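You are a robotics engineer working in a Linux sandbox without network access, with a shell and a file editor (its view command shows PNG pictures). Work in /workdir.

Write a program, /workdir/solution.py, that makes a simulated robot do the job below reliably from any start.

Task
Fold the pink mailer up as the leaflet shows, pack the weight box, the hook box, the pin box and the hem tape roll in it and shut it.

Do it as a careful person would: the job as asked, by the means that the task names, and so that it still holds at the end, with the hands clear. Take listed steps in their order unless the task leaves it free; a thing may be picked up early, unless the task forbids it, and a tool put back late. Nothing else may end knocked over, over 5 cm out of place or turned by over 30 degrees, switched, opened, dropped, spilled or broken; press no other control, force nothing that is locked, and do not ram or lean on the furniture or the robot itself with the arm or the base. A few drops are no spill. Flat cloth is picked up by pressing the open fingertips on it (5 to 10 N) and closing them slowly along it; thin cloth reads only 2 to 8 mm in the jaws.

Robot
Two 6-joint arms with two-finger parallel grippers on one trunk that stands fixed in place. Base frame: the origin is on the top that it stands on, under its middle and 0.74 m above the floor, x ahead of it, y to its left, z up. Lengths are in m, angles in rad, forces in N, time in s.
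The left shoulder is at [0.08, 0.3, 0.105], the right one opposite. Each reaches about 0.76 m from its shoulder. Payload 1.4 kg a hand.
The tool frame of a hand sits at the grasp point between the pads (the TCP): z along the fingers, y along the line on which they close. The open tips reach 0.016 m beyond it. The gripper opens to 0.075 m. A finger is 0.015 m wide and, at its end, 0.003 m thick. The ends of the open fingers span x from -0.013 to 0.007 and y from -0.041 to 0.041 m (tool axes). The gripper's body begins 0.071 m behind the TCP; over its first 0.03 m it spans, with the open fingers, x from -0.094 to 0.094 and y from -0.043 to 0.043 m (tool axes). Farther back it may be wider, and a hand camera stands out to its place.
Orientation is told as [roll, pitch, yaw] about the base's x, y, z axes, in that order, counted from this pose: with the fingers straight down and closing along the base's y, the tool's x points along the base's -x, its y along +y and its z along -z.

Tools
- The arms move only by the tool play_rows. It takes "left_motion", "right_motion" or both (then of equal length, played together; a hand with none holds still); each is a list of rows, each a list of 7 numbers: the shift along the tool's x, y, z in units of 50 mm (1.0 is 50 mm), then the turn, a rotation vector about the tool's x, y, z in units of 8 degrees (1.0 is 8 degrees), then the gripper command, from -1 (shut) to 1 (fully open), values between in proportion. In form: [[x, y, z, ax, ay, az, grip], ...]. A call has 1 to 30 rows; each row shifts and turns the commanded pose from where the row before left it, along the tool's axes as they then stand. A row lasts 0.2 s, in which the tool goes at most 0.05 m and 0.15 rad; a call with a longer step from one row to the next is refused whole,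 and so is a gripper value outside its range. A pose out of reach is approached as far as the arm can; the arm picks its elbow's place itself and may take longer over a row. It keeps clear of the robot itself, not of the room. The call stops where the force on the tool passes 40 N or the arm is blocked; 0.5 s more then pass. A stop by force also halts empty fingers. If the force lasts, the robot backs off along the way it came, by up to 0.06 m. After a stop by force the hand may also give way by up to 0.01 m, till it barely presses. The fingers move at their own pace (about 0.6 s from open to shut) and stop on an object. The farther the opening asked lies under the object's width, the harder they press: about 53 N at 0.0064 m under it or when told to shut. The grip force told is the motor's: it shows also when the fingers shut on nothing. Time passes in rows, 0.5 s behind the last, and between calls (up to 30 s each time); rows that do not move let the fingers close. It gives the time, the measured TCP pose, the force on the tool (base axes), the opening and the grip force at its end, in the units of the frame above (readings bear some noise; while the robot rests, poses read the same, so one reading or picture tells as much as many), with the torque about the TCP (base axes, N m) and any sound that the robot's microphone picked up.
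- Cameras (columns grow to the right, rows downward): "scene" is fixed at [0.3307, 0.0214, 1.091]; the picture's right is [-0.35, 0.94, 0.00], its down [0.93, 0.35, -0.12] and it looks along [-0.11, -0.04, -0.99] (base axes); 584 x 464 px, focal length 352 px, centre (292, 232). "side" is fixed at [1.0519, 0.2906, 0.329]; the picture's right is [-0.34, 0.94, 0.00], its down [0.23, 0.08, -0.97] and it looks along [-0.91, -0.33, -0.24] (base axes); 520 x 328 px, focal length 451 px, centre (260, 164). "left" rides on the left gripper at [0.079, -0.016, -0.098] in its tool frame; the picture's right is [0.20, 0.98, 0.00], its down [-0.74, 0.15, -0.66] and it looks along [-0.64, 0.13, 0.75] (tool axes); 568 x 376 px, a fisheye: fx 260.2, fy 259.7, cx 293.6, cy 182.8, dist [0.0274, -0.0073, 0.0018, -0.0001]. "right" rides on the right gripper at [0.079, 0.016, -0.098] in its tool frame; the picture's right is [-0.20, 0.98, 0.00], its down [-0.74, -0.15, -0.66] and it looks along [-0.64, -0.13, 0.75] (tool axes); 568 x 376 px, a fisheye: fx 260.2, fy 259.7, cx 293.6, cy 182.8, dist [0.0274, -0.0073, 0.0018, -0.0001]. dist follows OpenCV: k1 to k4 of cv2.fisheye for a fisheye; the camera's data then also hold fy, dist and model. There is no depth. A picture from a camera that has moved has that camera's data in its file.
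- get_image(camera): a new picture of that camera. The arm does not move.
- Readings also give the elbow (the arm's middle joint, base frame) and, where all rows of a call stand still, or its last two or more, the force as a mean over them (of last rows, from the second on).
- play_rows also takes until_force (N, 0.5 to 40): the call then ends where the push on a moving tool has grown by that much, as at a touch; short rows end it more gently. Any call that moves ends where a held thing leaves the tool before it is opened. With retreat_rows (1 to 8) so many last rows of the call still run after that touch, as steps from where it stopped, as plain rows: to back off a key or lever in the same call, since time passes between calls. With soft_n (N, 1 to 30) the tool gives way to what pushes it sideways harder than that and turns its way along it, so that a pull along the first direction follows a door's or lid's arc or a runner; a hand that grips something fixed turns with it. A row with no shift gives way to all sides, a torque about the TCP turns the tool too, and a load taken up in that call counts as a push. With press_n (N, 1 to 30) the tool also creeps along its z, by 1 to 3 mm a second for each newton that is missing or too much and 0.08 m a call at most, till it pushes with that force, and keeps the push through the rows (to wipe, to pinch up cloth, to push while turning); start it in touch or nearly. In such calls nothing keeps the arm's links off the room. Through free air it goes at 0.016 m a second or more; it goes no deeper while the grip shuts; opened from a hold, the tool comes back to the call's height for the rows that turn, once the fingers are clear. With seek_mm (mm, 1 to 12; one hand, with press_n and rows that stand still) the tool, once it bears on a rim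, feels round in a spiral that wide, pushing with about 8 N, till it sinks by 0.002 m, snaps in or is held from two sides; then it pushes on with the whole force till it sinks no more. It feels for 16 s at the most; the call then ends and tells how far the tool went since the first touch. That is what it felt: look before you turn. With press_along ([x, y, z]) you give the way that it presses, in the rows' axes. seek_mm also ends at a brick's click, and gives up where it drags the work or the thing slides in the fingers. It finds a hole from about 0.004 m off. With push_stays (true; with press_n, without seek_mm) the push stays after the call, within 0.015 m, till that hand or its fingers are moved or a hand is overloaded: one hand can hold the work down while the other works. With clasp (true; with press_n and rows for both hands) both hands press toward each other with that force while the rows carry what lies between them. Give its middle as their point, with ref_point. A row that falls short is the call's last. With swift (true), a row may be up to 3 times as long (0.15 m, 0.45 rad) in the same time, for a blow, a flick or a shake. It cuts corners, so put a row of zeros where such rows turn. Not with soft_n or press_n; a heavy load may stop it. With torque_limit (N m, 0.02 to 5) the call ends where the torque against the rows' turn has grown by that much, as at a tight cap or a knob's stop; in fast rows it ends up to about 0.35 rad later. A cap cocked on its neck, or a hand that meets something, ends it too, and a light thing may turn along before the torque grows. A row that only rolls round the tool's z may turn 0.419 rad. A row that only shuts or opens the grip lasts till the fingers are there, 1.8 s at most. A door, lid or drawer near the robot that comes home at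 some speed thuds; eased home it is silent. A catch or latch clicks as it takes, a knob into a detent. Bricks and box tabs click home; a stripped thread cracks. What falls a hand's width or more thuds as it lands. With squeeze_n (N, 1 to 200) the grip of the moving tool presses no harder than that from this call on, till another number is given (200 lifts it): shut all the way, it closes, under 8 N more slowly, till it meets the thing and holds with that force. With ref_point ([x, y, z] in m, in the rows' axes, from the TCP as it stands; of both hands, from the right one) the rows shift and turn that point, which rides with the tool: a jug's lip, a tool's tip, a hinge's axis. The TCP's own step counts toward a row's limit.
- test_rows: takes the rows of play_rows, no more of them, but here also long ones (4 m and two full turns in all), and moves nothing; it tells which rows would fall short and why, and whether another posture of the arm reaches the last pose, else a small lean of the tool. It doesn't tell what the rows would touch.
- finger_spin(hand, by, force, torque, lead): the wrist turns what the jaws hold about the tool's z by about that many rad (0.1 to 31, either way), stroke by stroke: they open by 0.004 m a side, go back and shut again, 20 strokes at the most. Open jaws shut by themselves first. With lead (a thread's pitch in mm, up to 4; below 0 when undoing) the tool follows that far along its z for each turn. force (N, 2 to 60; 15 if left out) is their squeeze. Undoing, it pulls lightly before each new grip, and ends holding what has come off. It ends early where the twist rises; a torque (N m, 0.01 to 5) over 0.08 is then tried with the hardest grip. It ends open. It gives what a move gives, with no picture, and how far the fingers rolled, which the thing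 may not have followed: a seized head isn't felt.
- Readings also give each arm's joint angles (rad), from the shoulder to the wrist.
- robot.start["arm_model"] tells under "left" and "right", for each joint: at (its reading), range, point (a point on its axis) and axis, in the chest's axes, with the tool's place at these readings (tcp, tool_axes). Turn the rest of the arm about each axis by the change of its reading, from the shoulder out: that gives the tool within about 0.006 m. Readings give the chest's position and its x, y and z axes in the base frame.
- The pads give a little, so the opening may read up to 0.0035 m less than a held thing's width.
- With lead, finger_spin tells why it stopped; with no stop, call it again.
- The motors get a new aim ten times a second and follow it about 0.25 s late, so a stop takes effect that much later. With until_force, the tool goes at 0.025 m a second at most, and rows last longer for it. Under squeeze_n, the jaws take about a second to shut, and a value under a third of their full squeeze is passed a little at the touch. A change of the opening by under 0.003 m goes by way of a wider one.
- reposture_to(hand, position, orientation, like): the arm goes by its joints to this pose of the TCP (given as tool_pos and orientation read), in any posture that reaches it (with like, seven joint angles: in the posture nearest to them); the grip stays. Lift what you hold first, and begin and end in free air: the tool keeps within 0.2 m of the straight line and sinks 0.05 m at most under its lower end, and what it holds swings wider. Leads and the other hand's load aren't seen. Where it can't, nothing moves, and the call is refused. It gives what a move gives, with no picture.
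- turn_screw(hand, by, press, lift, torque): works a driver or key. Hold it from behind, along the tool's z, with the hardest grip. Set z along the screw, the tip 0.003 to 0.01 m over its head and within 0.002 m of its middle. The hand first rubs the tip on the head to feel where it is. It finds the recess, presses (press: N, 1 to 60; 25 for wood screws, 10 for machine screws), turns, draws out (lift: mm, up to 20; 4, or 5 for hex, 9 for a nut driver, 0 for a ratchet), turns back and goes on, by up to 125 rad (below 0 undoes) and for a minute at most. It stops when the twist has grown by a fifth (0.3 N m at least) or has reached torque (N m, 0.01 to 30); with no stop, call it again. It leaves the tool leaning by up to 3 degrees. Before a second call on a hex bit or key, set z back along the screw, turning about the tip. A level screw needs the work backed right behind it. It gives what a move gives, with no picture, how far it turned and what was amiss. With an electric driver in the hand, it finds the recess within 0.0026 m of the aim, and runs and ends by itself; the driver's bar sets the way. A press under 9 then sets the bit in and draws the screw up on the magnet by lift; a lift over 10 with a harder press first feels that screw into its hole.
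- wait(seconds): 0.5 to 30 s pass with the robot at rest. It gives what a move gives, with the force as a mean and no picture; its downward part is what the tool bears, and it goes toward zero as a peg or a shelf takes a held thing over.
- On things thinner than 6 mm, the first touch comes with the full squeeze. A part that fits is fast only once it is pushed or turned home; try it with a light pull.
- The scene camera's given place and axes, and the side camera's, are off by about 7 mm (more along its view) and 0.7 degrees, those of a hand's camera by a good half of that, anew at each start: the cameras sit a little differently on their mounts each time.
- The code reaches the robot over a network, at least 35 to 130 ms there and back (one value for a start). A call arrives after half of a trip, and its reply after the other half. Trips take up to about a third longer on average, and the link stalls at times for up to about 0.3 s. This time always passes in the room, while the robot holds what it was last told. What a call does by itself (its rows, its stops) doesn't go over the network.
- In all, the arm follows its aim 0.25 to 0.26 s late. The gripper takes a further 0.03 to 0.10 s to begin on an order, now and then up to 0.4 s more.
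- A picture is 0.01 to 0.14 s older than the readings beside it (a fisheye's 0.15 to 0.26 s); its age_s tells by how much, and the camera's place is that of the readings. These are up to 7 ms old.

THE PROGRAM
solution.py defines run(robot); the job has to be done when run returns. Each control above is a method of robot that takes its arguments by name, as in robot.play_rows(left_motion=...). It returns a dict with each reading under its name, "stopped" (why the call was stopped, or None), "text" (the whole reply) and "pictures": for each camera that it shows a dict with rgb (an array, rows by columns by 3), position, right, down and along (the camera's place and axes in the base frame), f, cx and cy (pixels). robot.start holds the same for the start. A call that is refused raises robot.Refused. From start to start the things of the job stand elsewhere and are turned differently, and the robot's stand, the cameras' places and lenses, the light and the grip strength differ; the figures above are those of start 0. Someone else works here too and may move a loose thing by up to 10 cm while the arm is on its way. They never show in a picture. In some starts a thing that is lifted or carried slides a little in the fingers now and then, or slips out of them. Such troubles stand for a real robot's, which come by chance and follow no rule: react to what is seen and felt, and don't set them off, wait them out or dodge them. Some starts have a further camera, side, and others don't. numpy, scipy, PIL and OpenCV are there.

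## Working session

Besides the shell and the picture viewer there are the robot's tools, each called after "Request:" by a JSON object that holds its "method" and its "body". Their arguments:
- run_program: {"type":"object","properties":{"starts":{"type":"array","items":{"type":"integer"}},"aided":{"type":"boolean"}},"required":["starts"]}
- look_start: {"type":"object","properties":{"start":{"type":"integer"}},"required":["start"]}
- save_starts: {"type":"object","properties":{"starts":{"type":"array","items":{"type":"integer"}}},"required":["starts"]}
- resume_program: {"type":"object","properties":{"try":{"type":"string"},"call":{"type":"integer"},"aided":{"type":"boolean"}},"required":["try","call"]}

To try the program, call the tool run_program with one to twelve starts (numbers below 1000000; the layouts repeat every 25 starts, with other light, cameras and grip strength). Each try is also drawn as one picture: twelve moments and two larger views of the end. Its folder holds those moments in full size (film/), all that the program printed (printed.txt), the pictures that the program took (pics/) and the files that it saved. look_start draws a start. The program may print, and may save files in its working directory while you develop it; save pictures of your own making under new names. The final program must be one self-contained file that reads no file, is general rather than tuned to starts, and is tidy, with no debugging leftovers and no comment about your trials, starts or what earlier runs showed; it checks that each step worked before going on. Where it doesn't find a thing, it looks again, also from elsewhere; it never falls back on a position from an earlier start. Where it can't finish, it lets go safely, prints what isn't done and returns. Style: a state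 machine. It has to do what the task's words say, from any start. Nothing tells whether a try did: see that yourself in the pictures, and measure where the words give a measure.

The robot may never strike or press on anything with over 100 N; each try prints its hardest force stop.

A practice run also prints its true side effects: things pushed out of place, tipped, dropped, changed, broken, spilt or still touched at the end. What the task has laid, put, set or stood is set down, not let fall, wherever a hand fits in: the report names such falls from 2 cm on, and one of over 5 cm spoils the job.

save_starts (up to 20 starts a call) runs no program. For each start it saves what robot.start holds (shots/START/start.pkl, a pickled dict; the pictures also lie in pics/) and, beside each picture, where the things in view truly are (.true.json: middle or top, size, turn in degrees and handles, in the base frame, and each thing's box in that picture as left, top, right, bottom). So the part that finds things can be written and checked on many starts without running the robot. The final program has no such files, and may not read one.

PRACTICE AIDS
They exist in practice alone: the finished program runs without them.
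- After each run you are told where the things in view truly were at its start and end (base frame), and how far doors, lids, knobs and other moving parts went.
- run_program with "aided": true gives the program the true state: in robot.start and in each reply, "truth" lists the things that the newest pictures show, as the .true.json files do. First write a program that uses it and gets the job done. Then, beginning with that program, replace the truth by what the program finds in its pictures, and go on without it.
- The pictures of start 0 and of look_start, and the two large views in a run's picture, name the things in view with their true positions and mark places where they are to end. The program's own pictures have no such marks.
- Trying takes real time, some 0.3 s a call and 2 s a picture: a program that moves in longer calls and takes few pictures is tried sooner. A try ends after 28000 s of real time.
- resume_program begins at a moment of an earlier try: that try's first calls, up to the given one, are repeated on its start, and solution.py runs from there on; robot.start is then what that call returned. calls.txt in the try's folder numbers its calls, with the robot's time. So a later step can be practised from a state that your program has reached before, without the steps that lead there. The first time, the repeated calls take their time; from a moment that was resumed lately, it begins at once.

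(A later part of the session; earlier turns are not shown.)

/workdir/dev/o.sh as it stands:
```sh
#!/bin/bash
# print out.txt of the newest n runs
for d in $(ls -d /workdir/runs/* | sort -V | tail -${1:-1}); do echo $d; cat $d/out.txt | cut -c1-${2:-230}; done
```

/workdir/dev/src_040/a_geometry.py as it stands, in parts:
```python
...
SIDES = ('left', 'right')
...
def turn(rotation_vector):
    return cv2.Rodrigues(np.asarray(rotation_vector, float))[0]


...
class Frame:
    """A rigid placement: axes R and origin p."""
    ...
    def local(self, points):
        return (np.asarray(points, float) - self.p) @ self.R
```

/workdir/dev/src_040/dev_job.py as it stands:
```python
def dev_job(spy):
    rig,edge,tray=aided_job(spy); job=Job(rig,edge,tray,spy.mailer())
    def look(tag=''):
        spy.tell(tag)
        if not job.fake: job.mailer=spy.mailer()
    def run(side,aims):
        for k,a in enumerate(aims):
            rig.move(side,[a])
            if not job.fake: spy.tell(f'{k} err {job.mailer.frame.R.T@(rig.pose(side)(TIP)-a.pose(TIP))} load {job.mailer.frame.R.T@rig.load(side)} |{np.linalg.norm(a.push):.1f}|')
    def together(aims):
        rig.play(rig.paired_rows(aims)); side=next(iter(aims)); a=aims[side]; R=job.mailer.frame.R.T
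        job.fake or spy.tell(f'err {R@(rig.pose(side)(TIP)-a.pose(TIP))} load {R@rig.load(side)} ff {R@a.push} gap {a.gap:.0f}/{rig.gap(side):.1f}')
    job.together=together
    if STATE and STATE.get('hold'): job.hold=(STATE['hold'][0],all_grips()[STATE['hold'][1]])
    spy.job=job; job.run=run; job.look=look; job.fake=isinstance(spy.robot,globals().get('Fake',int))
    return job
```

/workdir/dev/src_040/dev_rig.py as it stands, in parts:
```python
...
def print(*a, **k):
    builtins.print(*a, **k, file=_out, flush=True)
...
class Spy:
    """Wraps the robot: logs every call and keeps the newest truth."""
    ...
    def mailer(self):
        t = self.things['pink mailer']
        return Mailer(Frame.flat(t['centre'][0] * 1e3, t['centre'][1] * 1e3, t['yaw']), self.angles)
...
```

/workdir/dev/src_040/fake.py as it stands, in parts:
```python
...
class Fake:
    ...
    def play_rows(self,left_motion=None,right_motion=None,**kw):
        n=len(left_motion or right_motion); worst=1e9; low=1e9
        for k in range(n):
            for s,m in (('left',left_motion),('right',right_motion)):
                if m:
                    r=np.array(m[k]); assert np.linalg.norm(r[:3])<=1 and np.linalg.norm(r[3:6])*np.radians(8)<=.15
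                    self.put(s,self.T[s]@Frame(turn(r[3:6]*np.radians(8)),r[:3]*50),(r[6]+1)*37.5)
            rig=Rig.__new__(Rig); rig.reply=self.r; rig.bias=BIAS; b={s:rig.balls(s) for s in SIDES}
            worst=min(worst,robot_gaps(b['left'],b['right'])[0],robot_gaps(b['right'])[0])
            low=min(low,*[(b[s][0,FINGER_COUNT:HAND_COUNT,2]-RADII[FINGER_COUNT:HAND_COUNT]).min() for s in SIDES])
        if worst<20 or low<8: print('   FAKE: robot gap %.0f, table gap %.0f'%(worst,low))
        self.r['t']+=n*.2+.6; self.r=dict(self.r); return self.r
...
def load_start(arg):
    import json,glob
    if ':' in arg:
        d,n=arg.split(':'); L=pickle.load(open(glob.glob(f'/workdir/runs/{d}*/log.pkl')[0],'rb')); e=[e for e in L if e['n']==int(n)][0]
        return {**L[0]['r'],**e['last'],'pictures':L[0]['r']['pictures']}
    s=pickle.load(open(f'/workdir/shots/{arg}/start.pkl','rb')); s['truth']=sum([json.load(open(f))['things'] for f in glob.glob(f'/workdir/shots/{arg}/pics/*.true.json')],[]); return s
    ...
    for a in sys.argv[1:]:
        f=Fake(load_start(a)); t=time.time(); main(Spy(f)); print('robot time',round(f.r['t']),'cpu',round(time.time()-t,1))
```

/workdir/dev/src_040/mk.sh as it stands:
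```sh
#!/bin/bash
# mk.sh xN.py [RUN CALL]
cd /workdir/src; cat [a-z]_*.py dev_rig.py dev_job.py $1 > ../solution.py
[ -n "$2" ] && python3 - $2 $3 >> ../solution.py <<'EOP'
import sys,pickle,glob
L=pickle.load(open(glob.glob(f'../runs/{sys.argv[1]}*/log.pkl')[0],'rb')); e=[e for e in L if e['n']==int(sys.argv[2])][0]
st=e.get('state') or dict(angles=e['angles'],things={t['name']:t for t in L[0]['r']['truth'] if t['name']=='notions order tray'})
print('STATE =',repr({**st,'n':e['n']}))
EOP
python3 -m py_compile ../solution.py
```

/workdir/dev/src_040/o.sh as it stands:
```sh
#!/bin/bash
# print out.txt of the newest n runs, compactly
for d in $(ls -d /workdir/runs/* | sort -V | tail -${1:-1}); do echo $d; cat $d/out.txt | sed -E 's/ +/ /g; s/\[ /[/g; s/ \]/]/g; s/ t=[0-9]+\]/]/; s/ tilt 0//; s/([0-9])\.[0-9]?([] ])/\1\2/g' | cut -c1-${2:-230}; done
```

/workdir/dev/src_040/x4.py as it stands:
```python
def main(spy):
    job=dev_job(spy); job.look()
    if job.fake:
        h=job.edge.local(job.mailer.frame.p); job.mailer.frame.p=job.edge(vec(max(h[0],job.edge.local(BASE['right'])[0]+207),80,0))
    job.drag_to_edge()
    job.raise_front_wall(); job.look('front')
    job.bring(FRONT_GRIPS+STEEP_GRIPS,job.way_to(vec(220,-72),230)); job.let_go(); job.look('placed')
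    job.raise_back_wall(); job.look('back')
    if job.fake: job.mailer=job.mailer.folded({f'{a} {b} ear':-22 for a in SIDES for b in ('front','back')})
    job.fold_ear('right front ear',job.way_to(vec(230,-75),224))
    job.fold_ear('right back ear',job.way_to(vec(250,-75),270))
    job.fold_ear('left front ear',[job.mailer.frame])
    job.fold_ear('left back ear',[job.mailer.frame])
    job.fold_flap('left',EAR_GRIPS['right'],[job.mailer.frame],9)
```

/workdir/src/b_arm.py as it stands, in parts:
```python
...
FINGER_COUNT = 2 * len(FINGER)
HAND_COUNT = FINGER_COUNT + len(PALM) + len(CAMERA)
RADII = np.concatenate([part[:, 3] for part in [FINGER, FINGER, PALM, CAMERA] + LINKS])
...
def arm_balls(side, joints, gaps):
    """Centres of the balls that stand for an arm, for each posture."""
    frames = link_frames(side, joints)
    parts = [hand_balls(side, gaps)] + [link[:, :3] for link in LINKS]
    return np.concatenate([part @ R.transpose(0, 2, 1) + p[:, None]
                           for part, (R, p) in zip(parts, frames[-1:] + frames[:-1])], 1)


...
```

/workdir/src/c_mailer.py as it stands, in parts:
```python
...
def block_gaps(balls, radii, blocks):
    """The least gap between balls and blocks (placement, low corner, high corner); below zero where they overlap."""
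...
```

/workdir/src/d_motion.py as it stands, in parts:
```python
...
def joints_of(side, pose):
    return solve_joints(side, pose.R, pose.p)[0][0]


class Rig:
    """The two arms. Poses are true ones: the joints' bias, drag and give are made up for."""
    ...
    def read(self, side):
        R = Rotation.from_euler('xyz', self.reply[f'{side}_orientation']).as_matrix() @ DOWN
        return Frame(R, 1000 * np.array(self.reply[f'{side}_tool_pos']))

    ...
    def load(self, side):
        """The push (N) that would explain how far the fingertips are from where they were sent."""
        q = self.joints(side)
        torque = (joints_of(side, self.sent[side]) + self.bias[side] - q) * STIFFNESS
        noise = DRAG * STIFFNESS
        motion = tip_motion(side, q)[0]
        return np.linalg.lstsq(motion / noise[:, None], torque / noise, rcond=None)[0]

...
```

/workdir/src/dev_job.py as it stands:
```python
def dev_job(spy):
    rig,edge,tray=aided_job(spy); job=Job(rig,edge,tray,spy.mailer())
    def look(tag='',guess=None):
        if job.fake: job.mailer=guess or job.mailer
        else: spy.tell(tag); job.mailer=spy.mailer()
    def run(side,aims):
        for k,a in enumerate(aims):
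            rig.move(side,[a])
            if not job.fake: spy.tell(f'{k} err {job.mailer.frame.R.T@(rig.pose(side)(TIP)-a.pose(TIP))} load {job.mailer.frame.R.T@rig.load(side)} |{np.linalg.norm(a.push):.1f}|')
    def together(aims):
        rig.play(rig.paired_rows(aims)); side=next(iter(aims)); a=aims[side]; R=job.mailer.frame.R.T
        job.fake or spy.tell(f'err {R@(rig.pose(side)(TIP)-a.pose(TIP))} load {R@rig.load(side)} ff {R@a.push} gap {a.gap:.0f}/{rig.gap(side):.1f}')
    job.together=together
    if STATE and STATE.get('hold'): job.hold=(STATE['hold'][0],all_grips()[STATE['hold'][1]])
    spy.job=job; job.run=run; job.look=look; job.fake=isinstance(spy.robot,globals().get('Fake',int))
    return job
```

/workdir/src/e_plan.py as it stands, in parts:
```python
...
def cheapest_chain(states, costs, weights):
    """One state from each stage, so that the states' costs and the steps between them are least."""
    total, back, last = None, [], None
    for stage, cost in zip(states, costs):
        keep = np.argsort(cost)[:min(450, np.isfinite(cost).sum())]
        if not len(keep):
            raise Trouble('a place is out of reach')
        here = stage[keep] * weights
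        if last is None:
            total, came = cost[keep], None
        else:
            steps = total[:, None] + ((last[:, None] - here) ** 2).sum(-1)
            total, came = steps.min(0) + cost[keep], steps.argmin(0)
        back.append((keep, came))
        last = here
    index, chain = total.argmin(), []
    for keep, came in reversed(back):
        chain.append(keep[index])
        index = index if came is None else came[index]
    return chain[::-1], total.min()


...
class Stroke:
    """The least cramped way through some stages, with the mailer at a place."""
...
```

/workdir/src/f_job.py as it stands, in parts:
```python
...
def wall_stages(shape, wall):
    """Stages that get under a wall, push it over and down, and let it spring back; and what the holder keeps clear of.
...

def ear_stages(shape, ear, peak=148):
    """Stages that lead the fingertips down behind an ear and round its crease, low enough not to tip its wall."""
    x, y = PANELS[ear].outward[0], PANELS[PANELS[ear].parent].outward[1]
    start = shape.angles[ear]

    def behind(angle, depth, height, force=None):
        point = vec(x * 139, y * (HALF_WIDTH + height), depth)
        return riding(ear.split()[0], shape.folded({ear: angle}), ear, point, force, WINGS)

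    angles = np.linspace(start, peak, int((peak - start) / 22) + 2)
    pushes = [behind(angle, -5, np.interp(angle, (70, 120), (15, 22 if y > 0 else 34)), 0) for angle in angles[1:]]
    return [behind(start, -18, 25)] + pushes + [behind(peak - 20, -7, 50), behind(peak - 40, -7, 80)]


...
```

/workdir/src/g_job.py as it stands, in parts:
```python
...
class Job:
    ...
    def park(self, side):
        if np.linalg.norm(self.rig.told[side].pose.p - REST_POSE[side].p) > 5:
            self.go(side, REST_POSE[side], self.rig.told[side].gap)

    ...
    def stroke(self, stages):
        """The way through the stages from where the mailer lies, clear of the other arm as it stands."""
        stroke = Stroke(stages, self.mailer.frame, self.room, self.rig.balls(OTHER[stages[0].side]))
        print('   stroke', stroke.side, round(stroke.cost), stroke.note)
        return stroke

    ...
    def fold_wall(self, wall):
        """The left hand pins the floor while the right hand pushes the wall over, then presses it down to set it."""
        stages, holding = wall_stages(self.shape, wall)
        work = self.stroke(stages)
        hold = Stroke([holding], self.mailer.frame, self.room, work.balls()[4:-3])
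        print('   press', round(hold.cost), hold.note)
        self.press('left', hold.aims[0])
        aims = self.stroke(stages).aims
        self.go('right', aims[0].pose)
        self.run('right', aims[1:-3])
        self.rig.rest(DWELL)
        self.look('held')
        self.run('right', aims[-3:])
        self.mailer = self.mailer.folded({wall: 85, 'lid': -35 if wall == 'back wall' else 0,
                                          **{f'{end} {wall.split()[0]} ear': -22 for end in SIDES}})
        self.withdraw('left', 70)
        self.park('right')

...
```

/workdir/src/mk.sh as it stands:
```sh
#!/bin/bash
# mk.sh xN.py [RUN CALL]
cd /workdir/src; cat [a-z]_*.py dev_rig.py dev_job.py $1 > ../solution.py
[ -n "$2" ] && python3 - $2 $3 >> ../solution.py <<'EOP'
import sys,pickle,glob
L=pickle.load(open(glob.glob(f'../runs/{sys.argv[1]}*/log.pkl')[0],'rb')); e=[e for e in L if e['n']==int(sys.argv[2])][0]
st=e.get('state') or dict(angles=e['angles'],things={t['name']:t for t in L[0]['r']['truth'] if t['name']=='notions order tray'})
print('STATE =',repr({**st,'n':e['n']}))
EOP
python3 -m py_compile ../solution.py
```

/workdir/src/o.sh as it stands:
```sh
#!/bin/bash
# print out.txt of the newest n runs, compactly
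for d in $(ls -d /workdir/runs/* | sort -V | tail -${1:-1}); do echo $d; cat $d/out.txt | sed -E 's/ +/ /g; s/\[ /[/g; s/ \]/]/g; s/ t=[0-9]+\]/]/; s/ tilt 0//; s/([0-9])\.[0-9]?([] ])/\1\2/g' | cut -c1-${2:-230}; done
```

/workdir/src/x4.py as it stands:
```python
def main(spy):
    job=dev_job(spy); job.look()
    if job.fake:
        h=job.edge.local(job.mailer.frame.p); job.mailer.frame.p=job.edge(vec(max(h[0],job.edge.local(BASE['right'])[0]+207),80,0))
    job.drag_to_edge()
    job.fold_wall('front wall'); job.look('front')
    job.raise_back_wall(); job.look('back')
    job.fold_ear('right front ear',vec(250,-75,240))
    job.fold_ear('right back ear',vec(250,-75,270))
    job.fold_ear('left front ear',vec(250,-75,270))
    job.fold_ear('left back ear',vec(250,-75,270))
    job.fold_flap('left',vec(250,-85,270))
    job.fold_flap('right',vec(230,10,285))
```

```bash
cd /workdir/src; python3 - <<'E'
s=open('g_job.py').read()
s=s.replace("""        stages, holding = wall_stages(self.shape, wall)
        work = self.stroke(stages)
""","""        stages, holding = wall_stages(self.shape, wall)
        self.park('right')
        work = Stroke(stages, self.mailer.frame, self.room)
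""")
open('g_job.py','w').write(s)
s=open('fake.py').read()
s=s.replace("low=min(low,*[(b[s][0,FINGER_COUNT:HAND_COUNT,2]-RADII[FINGER_COUNT:HAND_COUNT]).min() for s in SIDES])","low=min(low,*[block_gaps(b[s][:,FINGER_COUNT:HAND_COUNT],RADII[FINGER_COUNT:HAND_COUNT],self.job.room)[0] for s in SIDES])")
s=s.replace("if worst<20 or low<8:","if worst<14 or low<6:")
s=s.replace("f=Fake(load_start(a)); t=time.time(); main(Spy(f)); print('robot time',round(f.r['t']),'cpu',round(time.time()-t,1))","""f=Fake(load_start(a)); t=time.time()
        try: main(Spy(f))
        except Trouble as e: print('TROUBLE',e,[x.name for x in __import__('traceback').extract_tb(e.__traceback__)][2:])
        print(a,'robot time',round(f.r['t']),'cpu',round(time.time()-t,1))""")
open('fake.py','w').write(s)
s=open('dev_job.py').read()
s=s.replace("    return job","    if job.fake: spy.robot.job=job\n    return job")
open('dev_job.py','w').write(s)
E
./mk.sh x4.py; export OMP_NUM_THREADS=1 OPENBLAS_NUM_THREADS=1; (python3 fake.py 0 8 9 > /tmp/f1.txt 2>&1 &  python3 fake.py 2 11 18 > /tmp/f2.txt 2>&1; wait); cat /tmp/f1.txt /tmp/f2.txt | grep -E 'station|FAKE|TROUBLE|robot time|Error|legs [1-9]' | cut -c1-130 | uniq
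```

```text
   station 55 33 [195. -35.] 245 work 16 hold 5
   legs 60.0 [('left', '32>-160 c-6', [-50.0, -57.0, 35.0], 11), ('right', '30>173 c2', [-50.0, -67.0, 36.0], 5)]
   station 55 36 [230. -35.] 270 work 20 hold 0
   station 1 24 [230. -35.] 270 work 24 hold 0
   station 1 12 [230. -35.] 270 work 12 hold 0
   station 36 30 [230. -35.] 270 work 30 hold 0
   station 2 25 [250. -85.] 270 work 17 hold 0
   station 1 21 [250. -85.] 270 work 21 hold 0
0 robot time 299 cpu 21.1
   station 61 49 [255. -95.] 215 work 15 hold 21
   legs 60.0 [('left', '32>-160 c-6', [50.0, -57.0, 35.0], 9), ('left', '16>165 c1', [-50.0, -67.0, 36.0], 5)]
   FAKE: robot gap 11, table gap 72
   station 1 32 [255. -95.] 215 work 32 hold 0
   FAKE: robot gap -15, table gap 12
   station 49 36 [ 190. -115.] 270 work 22 hold 0
   station 14 30 [ 270. -135.] 285 work 16 hold 0
   legs 60.0 [('left', '30>6 c177', [-50.0, -67.0, 36.0], 4), ('right', '16>165 c1', [50.0, -67.0, 36.0], 1)]
   station 1 28 [ 270. -135.] 285 work 28 hold 0
   station 1 23 [ 270. -135.] 285 work 23 hold 0
   station 2 21 [210.  10.] 285 work 13 hold 0
8 robot time 301 cpu 18.5
   station 61 70 [ 215. -115.] 200 work 32 hold 21
   legs 6.0 [('left', '32>-160 c-6', [-50.0, -57.0, 35.0], 12)]
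   station 6 30 [230. -75.] 285 work 7 hold 0
   legs 58.0 [('left', '30>6 c177', [-50.0, -67.0, 36.0], 7)]
   FAKE: robot gap 6, table gap 49
   station 57 36 [ 190. -115.] 270 work 22 hold 0
   station 5 25 [230. -55.] 285 work 15 hold 0
   legs 60.0 [('left', '30>6 c177', [-50.0, -67.0, 36.0], 3), ('right', '16>165 c1', [50.0, -67.0, 36.0], 1)]
   station 17 31 [230. -55.] 285 work 31 hold 0
   station 61 46 [ 210. -105.] 270 work 34 hold 2
   legs 2.0 [('right', '25>90 c-90', [95.0, 24.0, 26.0], 1)]
   FAKE: robot gap 8, table gap 22
   FAKE: robot gap 8, table gap 16
   FAKE: robot gap 8, table gap 15
   FAKE: robot gap 11, table gap 22
   station 2 20 [230.  10.] 285 work 12 hold 0
9 robot time 319 cpu 18.3
   station 61 32 [195. -35.] 245 work 16 hold 5
   legs 60.0 [('left', '32>-160 c-6', [-50.0, -57.0, 35.0], 11), ('right', '30>173 c2', [-50.0, -67.0, 36.0], 5)]
   station 5 27 [250. -55.] 240 work 18 hold 0
   station 61 34 [230. -35.] 270 work 24 hold 0
   station 1 12 [230. -35.] 270 work 12 hold 0
   station 1 23 [230. -35.] 270 work 23 hold 0
   station 1 22 [230. -35.] 270 work 22 hold 0
   station 2 20 [230.  10.] 285 work 12 hold 0
2 robot time 310 cpu 16.7
   FAKE: robot gap 49, table gap 1
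   FAKE: robot gap 41, table gap 1
   FAKE: robot gap 39, table gap 1
   FAKE: robot gap 36, table gap 1
   FAKE: robot gap 42, table gap 1
   FAKE: robot gap 49, table gap 1
   station 61 32 [195. -35.] 245 work 16 hold 5
   legs 60.0 [('left', '30>173 c2', [-50.0, -67.0, 36.0], 9), ('left', '16>165 c-178', [-50.0, -67.0, 36.0], 4)]
   station 21 30 [230. -35.] 255 work 17 hold 0
   station 34 31 [230. -35.] 255 work 31 hold 0
   FAKE: robot gap 3, table gap 19
   station 1 8 [230. -35.] 255 work 8 hold 0
   station 1 24 [230. -35.] 255 work 23 hold 0
   station 1 13 [230. -35.] 255 work 12 hold 0
   station 2 21 [210.  10.] 285 work 13 hold 0
11 robot time 299 cpu 17.4
   station 61 49 [155. -75.] 245 work 22 hold 14
   legs 60.0 [('left', '32>-160 c-6', [-50.0, -57.0, 35.0], 10), ('right', '4>90 c0', [-50.0, -67.0, 36.0], 6)]
   FAKE: robot gap 7, table gap 46
   FAKE: robot gap 7, table gap 108
   station 22 29 [250. -75.] 285 work 7 hold 0
   legs 16.0 [('left', '30>6 c177', [-50.0, -67.0, 36.0], 4)]
   station 61 36 [ 190. -115.] 270 work 22 hold 0
   station 2 27 [250. -75.] 285 work 18 hold 0
   legs 60.0 [('left', '30>6 c177', [-50.0, -67.0, 36.0], 3), ('right', '16>165 c1', [50.0, -67.0, 36.0], 1)]
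   FAKE: robot gap 31, table gap -3
   station 10 30 [250. -75.] 285 work 30 hold 0
   station 35 31 [ 210. -125.] 255 work 13 hold 3
   legs 3.0 [('right', '25>90 c-90', [95.0, 24.0, 26.0], 1)]
   station 2 20 [230.  10.] 285 work 12 hold 0
18 robot time 326 cpu 21.4
```

```bash
cd /workdir/src; python3 - <<'E'
s=open('e_plan.py').read()
s=s.replace("            steps = total[:, None] + ((last[:, None] - here) ** 2).sum(-1)\n","            strides = ((last[:, None] - here) ** 2).sum(-1)\n            steps = total[:, None] + strides + strides ** 2 / 5\n")
open('e_plan.py','w').write(s)
s=open('dev_job.py').read()
s=s.replace("job.run=run; ","job.slow=run; ")
open('dev_job.py','w').write(s)
E
./mk.sh x4.py; export OMP_NUM_THREADS=1 OPENBLAS_NUM_THREADS=1; python3 fake.py 0 2>&1 | cut -c1-150 | uniq
```

```text
   press 0 0 12>-14 c-146
   stroke right 6 0 0 0 0 0 0 0 0 0 0 1 0 0 0 36>112 c-148 | 48>117 c-148 | 48>117 c-131 | 36>112 c-128
   station 61 36 [195. -35.] 245 work 18 hold 5
   way 5
   legs 60.0 [('left', '32>-160 c-6', [-50.0, -57.0, 35.0], 11), ('right', '30>173 c2', [-50.0, -67.0, 36.0], 5)]
   gap 0.0
   press 6 6 24>-84 c50
   stroke right 18 0 0 0 1 2 1 1 1 0 0 0 0 0 0 0 0 60>80 c143 | 60>95 c144 | 60>95 c165 | 60>110 c-174 | 60>124 c-141 | 48>137 c-120 | 36>132 c-118
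   station 61 42 [195. -35.] 245 work 41 hold 0
   legs 0.0 [('left', '16>14 c178', [-50.0, -67.0, 36.0], 1)]
   gap 0.0
   stroke right 41 6 8 3 6 2 1 0 0 0 0 0 36>42 c-139 | 36>20 c-108 | 48>29 c-133 | 48>29 c-168 | 36>42 c-168 | 36>65 c-168
   station 61 39 [ 190. -115.] 270 work 25 hold 0
   way 5
   legs 0.0 [('left', '16>14 c178', [-50.0, -67.0, 36.0], 4)]
   stroke right 25 1 4 1 0 1 1 1 3 2 0 0 48>107 c43 | 36>89 c75 | 24>89 c76 | 36>67 c80 | 36>67 c107
   station 2 19 [250. -75.] 270 work 11 hold 0
   way 6
   legs 60.0 [('left', '16>14 c178', [-50.0, -67.0, 36.0], 3), ('right', '16>165 c1', [50.0, -67.0, 36.0], 1)]
   gap 0.0
   stroke left 11 1 1 0 0 0 0 0 0 0 0 0 48>-72 c43 | 48>-72 c67 | 48>-90 c72 | 48>-90 c107
   station 61 33 [250. -75.] 270 work 33 hold 0
   legs 0.0 [('right', '16>165 c1', [50.0, -67.0, 36.0], 1)]
   stroke left 33 8 5 3 3 1 0 0 2 3 0 0 60>-75 c-175 | 60>-75 c168 | 48>-72 c133 | 48>-72 c99
   station 1 26 [250. -75.] 270 work 26 hold 0
   legs 0.0 [('right', '25>90 c-90', [95.0, 24.0, 26.0], 1)]
   gap 0.0
   stroke left 26 0 0 0 0 0 0 0 1 1 0 0 0 55>-90 c180 | 57>-90 c180 | 31>-90 c180 | 13>-90 c180 | 1>-90 c180 | 2>-90 c180
   station 1 26 [250. -75.] 270 work 26 hold 0
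   legs 0.0 [('left', '15>90 c-90', [-94.0, -25.0, 32.0], 1)]
   gap 0.0
   stroke right 26 3 0 0 2 1 0 0 1 1 0 0 0 56>71 c167 | 55>89 c180 | 57>89 c180 | 31>89 c180 | 13>89 c180 | 1>89 c180 | 2>89 c180
0 robot time 274 cpu 26.7
```

```bash
cd /workdir/src; sed -i "s/'right front ear',vec(250,-75,240)/'right front ear',vec(240,-55,275)/; s/'right back ear',vec(250,-75,270)/'right back ear',vec(230,-55,270)/" x4.py; ./mk.sh x4.py; export OMP_NUM_THREADS=1 OPENBLAS_NUM_THREADS=1; python3 fake.py 0 2>&1 | cut -c1-150 | uniq | tail -n +9
```

```text
   station 6 23 [260. -55.] 275 work 15 hold 0
   way 6
   legs 0.0 [('left', '16>14 c178', [-50.0, -67.0, 36.0], 3)]
   gap 0.0
   stroke right 15 6 2 0 0 0 0 0 0 0 0 0 48>94 c142 | 48>76 c117 | 48>76 c141 | 48>94 c112
   station 61 43 [210. -15.] 270 work 32 hold 0
   way 5
   legs 0.0 [('left', '16>14 c178', [-50.0, -67.0, 36.0], 3)]
   stroke right 33 1 4 3 6 0 1 0 1 2 0 0 60>89 c-170 | 60>89 c-155 | 60>89 c-90 | 60>89 c-48 | 48>89 c-56 | 36>89 c-61 | 36>67 c-60
   station 1 17 [210. -15.] 270 work 17 hold 0
   legs 0.0 [('right', '16>165 c1', [50.0, -67.0, 36.0], 1)]
   gap 0.0
   stroke left 17 0 1 1 0 1 0 0 1 0 0 0 24>-60 c7 | 24>-30 c8 | 24>-60 c29 | 24>-90 c27 | 36>-90 c25 | 48>-90 c42 | 48>-90 c72 | 48>-90 c107
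   station 61 34 [210. -15.] 270 work 34 hold 0
   legs 0.0 [('right', '16>165 c1', [50.0, -67.0, 36.0], 1)]
   stroke left 34 3 8 2 3 1 0 0 2 3 0 0 48>-90 c175 | 48>-72 c-178 | 48>-72 c133 | 48>-72 c99
   station 11 27 [230. -85.] 255 work 17 hold 0
   way 6
   legs 0.0 [('right', '16>165 c1', [50.0, -67.0, 36.0], 3)]
   legs 0.0 [('right', '25>90 c-90', [95.0, 24.0, 26.0], 1)]
   gap 0.0
   stroke left 17 0 0 0 0 0 0 0 1 1 0 0 0 55>-105 c165 | 57>-105 c165 | 31>-105 c165 | 13>-105 c165 | 1>-105 c165 | 2>-105 c165
   station 2 24 [230.  10.] 285 work 16 hold 0
   way 7
   legs 0.0 [('left', '15>90 c-90', [-94.0, -25.0, 32.0], 4)]
   gap 0.0
   stroke right 16 0 0 0 0 0 0 0 0 1 0 0 0 56>86 c-177 | 55>104 c-165 | 57>104 c-165 | 31>104 c-165 | 13>104 c-165 | 1>104 c-165 | 2>104 c-165
0 robot time 282 cpu 20.0
```

```bash
cd /workdir/src; sed -i "s/(15, 22 if y > 0 else 34)/(15, 32)/; s/def ear_stages(shape, ear, peak=148)/def ear_stages(shape, ear, peak=145)/" f_job.py; ./mk.sh x4.py; export OMP_NUM_THREADS=1 OPENBLAS_NUM_THREADS=1; python3 fake.py 0 2>&1 | cut -c1-150 | uniq | grep -E 'FAKE|TROU|station|stroke' | tail -n +4
```

```text
   station 6 23 [260. -55.] 275 work 15 hold 0
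   stroke right 15 6 2 0 0 0 0 0 0 1 0 0 48>94 c142 | 48>76 c117 | 48>76 c141 | 48>76 c158
   station 10 28 [230. -55.] 285 work 18 hold 0
   stroke right 18 2 4 1 0 1 0 0 0 1 0 0 48>122 c58 | 36>104 c90 | 36>82 c95
   station 1 18 [230. -55.] 285 work 18 hold 0
   stroke left 18 1 3 1 1 0 0 0 0 0 0 0 36>-52 c-21 | 36>-52 c2 | 36>-52 c24 | 36>-75 c40 | 48>-75 c57 | 48>-75 c87 | 48>-75 c122
   station 6 27 [230. -55.] 285 work 27 hold 0
   stroke left 27 1 5 2 3 2 0 0 0 0 0 0 60>-75 c178 | 48>-75 c-169 | 48>-57 c-163 | 48>-57 c148 | 48>-57 c114
   station 11 27 [230. -85.] 255 work 17 hold 0
   stroke left 17 0 0 0 0 0 0 0 1 1 0 0 0 55>-105 c165 | 57>-105 c165 | 31>-105 c165 | 13>-105 c165 | 1>-105 c165 | 2>-105 c165
   station 2 24 [230.  10.] 285 work 16 hold 0
   stroke right 16 0 0 0 0 0 0 0 0 1 0 0 0 56>86 c-177 | 55>104 c-165 | 57>104 c-165 | 31>104 c-165 | 13>104 c-165 | 1>104 c-165 | 2>104 c-165
```

Request:
{"method": "run_program", "body": {"starts": [0], "aided": true}}

```text
start 0: the program crashed; ended at 42 s after 15 calls; force stops 0; side effects: hem mailer is still touched; hem mailer front is still touched; picture: runs/041_start0/film.png
truly, at the start (base frame, m): pink mailer middle [0.092, -0.106, 0.002], turned 45.0 degrees; weight box middle [0.339, 0.238, 0.014], turned -42.0 degrees; pink mailer inside top [0.089, -0.103, 0.003], turned 45.0 degrees; hook box middle [0.41, 0.164, 0.015], turned -49.0 degrees; pin box middle [0.395, 0.292, 0.014], turned -44.0 degrees; hem tape roll middle [0.466, 0.219, 0.015], turned -46.0 degrees; notions order tray middle [0.402, 0.228, 0.005], turned -46.0 degrees; bobbin cover middle [0.481, 0.403, 0.018], turned 45.0 degrees; thread guide post middle [0.431, 0.445, 0.027], turned 45.0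 degrees; bobbin case middle [0.544, 0.332, 0.007], turned 45.0 degrees; pin rack middle [0.484, 0.442, 0.009], turned 45.0 degrees; spool felt middle [0.528, 0.45, 0.015], turned 45.0 degrees; spool pin middle [0.481, 0.495, 0.051], turned 45.0 degrees; wound bobbin middle [0.594, 0.382, 0.006], turned 45.0 degrees; hem guide middle [0.629, 0.31, 0.008], turned 45.0 degrees; pink mailer right front ear middle [0.247, -0.086, 0.002], turned to -0.0 degrees (shut 90.0, open 0.0)
truly, at the end (base frame, m): pink mailer middle [0.189, -0.145, 0.002], turned 44.0 degrees; weight box middle [0.339, 0.238, 0.014], turned -42.0 degrees; pink mailer inside top [0.186, -0.142, 0.003], turned 44.0 degrees; hook box middle [0.41, 0.164, 0.015], turned -49.0 degrees; pin box middle [0.395, 0.292, 0.014], turned -44.0 degrees; hem tape roll middle [0.466, 0.219, 0.015], turned -46.0 degrees; pink mailer front wall middle [0.217, -0.175, 0.025], turned to 134.1 degrees (shut 90.0, open 0.0); pink mailer right front ear middle [0.307, -0.09, 0.024], turned to -0.1 degrees (shut 90.0, open 0.0); pink mailer back wall middle [0.122, -0.075, 0.002], turned to 0.0 degrees (shut 90.0, open 0.0); pink mailer right outer wall middle [0.283, -0.054, 0.002], turned to 0.0 degrees (shut 90.0, open 0.0); pink mailer right back ear middle [0.212, 0.009, 0.002], turned to 0.1 degrees (shut 90.0, open 0.0); pink mailer right wall top middle [0.309, -0.03, 0.002], turned to -0.0 degrees (shut 90.0, open 0.0); pink mailer right inner wall middle [0.335, -0.005, 0.002], turned to -0.0 degrees (shut 90.0, open 0.0); pink mailer left outer wall middle [0.094, -0.235, 0.002], turned to 0.0 degrees (shut 90.0, open 0.0); pink mailer lid middle [0.056, -0.006, 0.002], turned to -0.0 degrees (shut 90.0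, open 0.0); pink mailer left front ear middle [0.128, -0.261, 0.024], turned to -0.1 degrees (shut 90.0, open 0.0)
truly, parts that move: pink mailer right front ear turns from 90 (shut) to 0 (open) degrees: -0 at the start, -0.1 to -0 on the way, -0.1 at the end; pink mailer right outer wall turns from 90 (shut) to 0 (open) degrees: 0 at the start, 0 to 0 on the way, 0 at the end; pink mailer front wall turns from 90 (shut) to 0 (open) degrees: 0 at the start, 0 to 134.1 on the way, 134.1 at the end; pink mailer right wall top turns from 90 (shut) to 0 (open) degrees: 0 at the start, 0 to 0 on the way, -0 at the end; pink mailer back wall turns from 90 (shut) to 0 (open) degrees: -0 at the start, -0 to -0 on the way, 0 at the end; pink mailer right back ear turns from 90 (shut) to 0 (open) degrees: 0 at the start, 0 to 0.1 on the way, 0.1 at the end; pink mailer right inner wall turns from 90 (shut) to 0 (open) degrees: 0 at the start, 0 to 0 on the way, -0 at the end; pink mailer left outer wall turns from 90 (shut) to 0 (open) degrees: 0 at the start, 0 to 0.1 on the way, 0 at the end
Traceback (most recent call last):
  File "solution.py", line 1149, in run
    main(spy)
    ~~~~^^^^^
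  File "solution.py", line 1175, in main
    job.fold_wall('front wall'); job.look('front')
    ~~~~~~~~~~~~~^^^^^^^^^^^^^^
  File "solution.py", line 1032, in fold_wall
    self.run('right', aims[1:-3])
    ~~~~~~~~^^^^^^^^^^^^^^^^^^^^^
  File "solution.py", line 1089, in run
    self.rig.move(side, aims)
    ~~~~~~~~~~~~~^^^^^^^^^^^^
  File "solution.py", line 485, in move
    self.play({side: self.rows(side, way)}, **options)
    ~~~~~~~~~^^^^^^^^^^^^^^^^^^^^^^^^^^^^^^^^^^^^^^^^^
  File "solution.py", line 482, in play
    raise Trouble(f'the arm was held up: {why}')
<run_path>.Trouble: the arm was held up: right hand out of reach, approached as far as the arm can
```

```bash
cd /workdir/src; ./o.sh 1 200 | grep -vE '^ (way|legs|stroke)'; tail -3 $(ls -d ../runs/* | tail -1)/printed.txt
```

```text
/workdir/runs/041_start0
 [0] [92, -106, 2] 45 
 [4] dragging [119, -119, 2] 45 
 [5] dragging [144, -129, 2] 45 
 [6] dragging [169, -139, 2] 44 
 [7] dragging [190, -146, 2] 43 
 [9] dragged [189, -145, 2] 44 
 press 0 0 12>-15 c-147
 ! 15 None ['right hand out of reach, approached as far as the arm can: row 26 (row 26: the arm would meet the other arm; short by 0.008 m and 0.07 rad)']
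  File "solution.py", line 482, in play
    raise Trouble(f'the arm was held up: {why}')
<run_path>.Trouble: the arm was held up: right hand out of reach, approached as far as the arm can
```

```bash
cd /workdir/src; cat > t.py <<'E'
import sys
sys.argv=sys.argv[:1]+[];exec(open('fake.py').read().split("if __name__")[0])
import glob
L=pickle.load(open(glob.glob('/workdir/runs/041*/log.pkl')[0],'rb'))
e0=[e for e in L if e['n']==14][0]; e=[e for e in L if e['n']==15][0]
print({k:len(v) for k,v in e['kw'].items()}, {k:len(v) for k,v in e0['kw'].items()})
f=Fake(load_start('041:14')); job=dev_job(Spy(f)); rig=job.rig
# commanded poses: integrate all rows from the start
T={s:Rig(Fake(load_start('0'))).read(s) for s in SIDES}
for x in L[1:]:
    if x['name']!='play_rows': continue
    for s in SIDES:
        for k,r in enumerate(x['kw'].get(s+'_motion',[])):
            r=np.array(r); T[s]=T[s]@Frame(turn(r[3:6]*np.radians(8)),r[:3]*50)
            if x['n']==15 and k>18:
                a=arm_balls('right',joints_of('right',T['right']),0)[0]
                out=[]
                for b in (arm_balls('left',joints_of('left',T['left']),0)[0],arm_balls('left',joints_of('left',rig.read('left')),0)[0]):
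                    D=np.linalg.norm(a[:,None]-b,axis=-1)-RADII[:,None]-RADII; i,j=np.unravel_index(D.argmin(),D.shape)
                    out+= [round(D.min()),i,j,T['right'].local(a[i]).round(),T['left'].local(b[j]).round()]
                print(k+1,*out)
print(FINGER_COUNT,HAND_COUNT)
E
python3 t.py
```

```text
{'right_motion': 30} {'right_motion': 9}Traceback (most recent call last):
  File "/workdir/src/t.py", line 7, in <module>
    f=Fake(load_start('041:14')); job=dev_job(Spy(f)); rig=job.rig
                                      ~~~~~~~^^^^^^^^
  File "<string>", line 1154, in dev_job
  File "<string>", line 1136, in aided_job
KeyError: 'notions order tray'
```

```bash
cd /workdir/src; ls -la; wc -l *.py
```

```text
total 1028
drwxr-xr-x 2 agent agent   4096 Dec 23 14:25 .
drwxr-xr-x 9 agent agent   4096 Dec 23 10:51 ..
-rw-r--r-- 1 agent agent   2497 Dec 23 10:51 a_geometry.py
-rw-r--r-- 1 agent agent   7089 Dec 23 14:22 b_arm.py
-rw-r--r-- 1 agent agent   5411 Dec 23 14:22 c_mailer.py
-rw-r--r-- 1 agent agent 272086 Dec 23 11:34 calib.pkl
-rw-r--r-- 1 agent agent 615312 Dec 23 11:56 calib2.pkl
-rw-r--r-- 1 agent agent   9619 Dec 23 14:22 d_motion.py
-rw-r--r-- 1 agent agent   1045 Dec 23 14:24 dev_job.py
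-rw-r--r-- 1 agent agent   4006 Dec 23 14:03 dev_rig.py
-rw-r--r-- 1 agent agent   5492 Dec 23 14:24 e_plan.py
-rw-r--r-- 1 agent agent   7668 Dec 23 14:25 f_job.py
-rw-r--r-- 1 agent agent   2695 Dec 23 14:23 fake.py
-rw-r--r-- 1 agent agent  12924 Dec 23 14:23 g_job.py
-rw-r--r-- 1 agent agent    711 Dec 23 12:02 lg.py
-rwxr-xr-x 1 agent agent    526 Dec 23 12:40 mk.sh
-rwxr-xr-x 1 agent agent    279 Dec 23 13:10 o.sh
-rw-r--r-- 1 agent agent      0 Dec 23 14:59 out.txt
-rw-r--r-- 1 agent agent   1271 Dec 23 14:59 t.py
-rw-r--r-- 1 agent agent   4593 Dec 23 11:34 v0.py
-rw-r--r-- 1 agent agent    693 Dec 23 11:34 v1.py
-rw-r--r-- 1 agent agent   1863 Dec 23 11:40 v2.py
-rw-r--r-- 1 agent agent   2034 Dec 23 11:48 v3.py
-rw-r--r-- 1 agent agent    219 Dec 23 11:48 v4.py
-rw-r--r-- 1 agent agent   1780 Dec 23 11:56 v5.py
-rw-r--r-- 1 agent agent   1879 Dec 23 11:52 x1.py
-rw-r--r-- 1 agent agent   1258 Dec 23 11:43 x2.py
-rw-r--r-- 1 agent agent   1330 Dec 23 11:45 x3.py
-rw-r--r-- 1 agent agent    609 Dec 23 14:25 x4.py
-rw-r--r-- 1 agent agent    437 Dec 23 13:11 x5.py
-rw-r--r-- 1 agent agent    264 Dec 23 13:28 x6.py
-rw-r--r-- 1 agent agent    153 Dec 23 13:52 x7.py
   98 a_geometry.py
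  142 b_arm.py
  120 c_mailer.py
  205 d_motion.py
   17 dev_job.py
   63 dev_rig.py
  112 e_plan.py
  157 f_job.py
   39 fake.py
  255 g_job.py
    9 lg.py
   22 t.py
   70 v0.py
    9 v1.py
   29 v2.py
   36 v3.py
    4 v4.py
   27 v5.py
   22 x1.py
   17 x2.py
   20 x3.py
   13 x4.py
    8 x5.py
    6 x6.py
    4 x7.py
 1504 total
```

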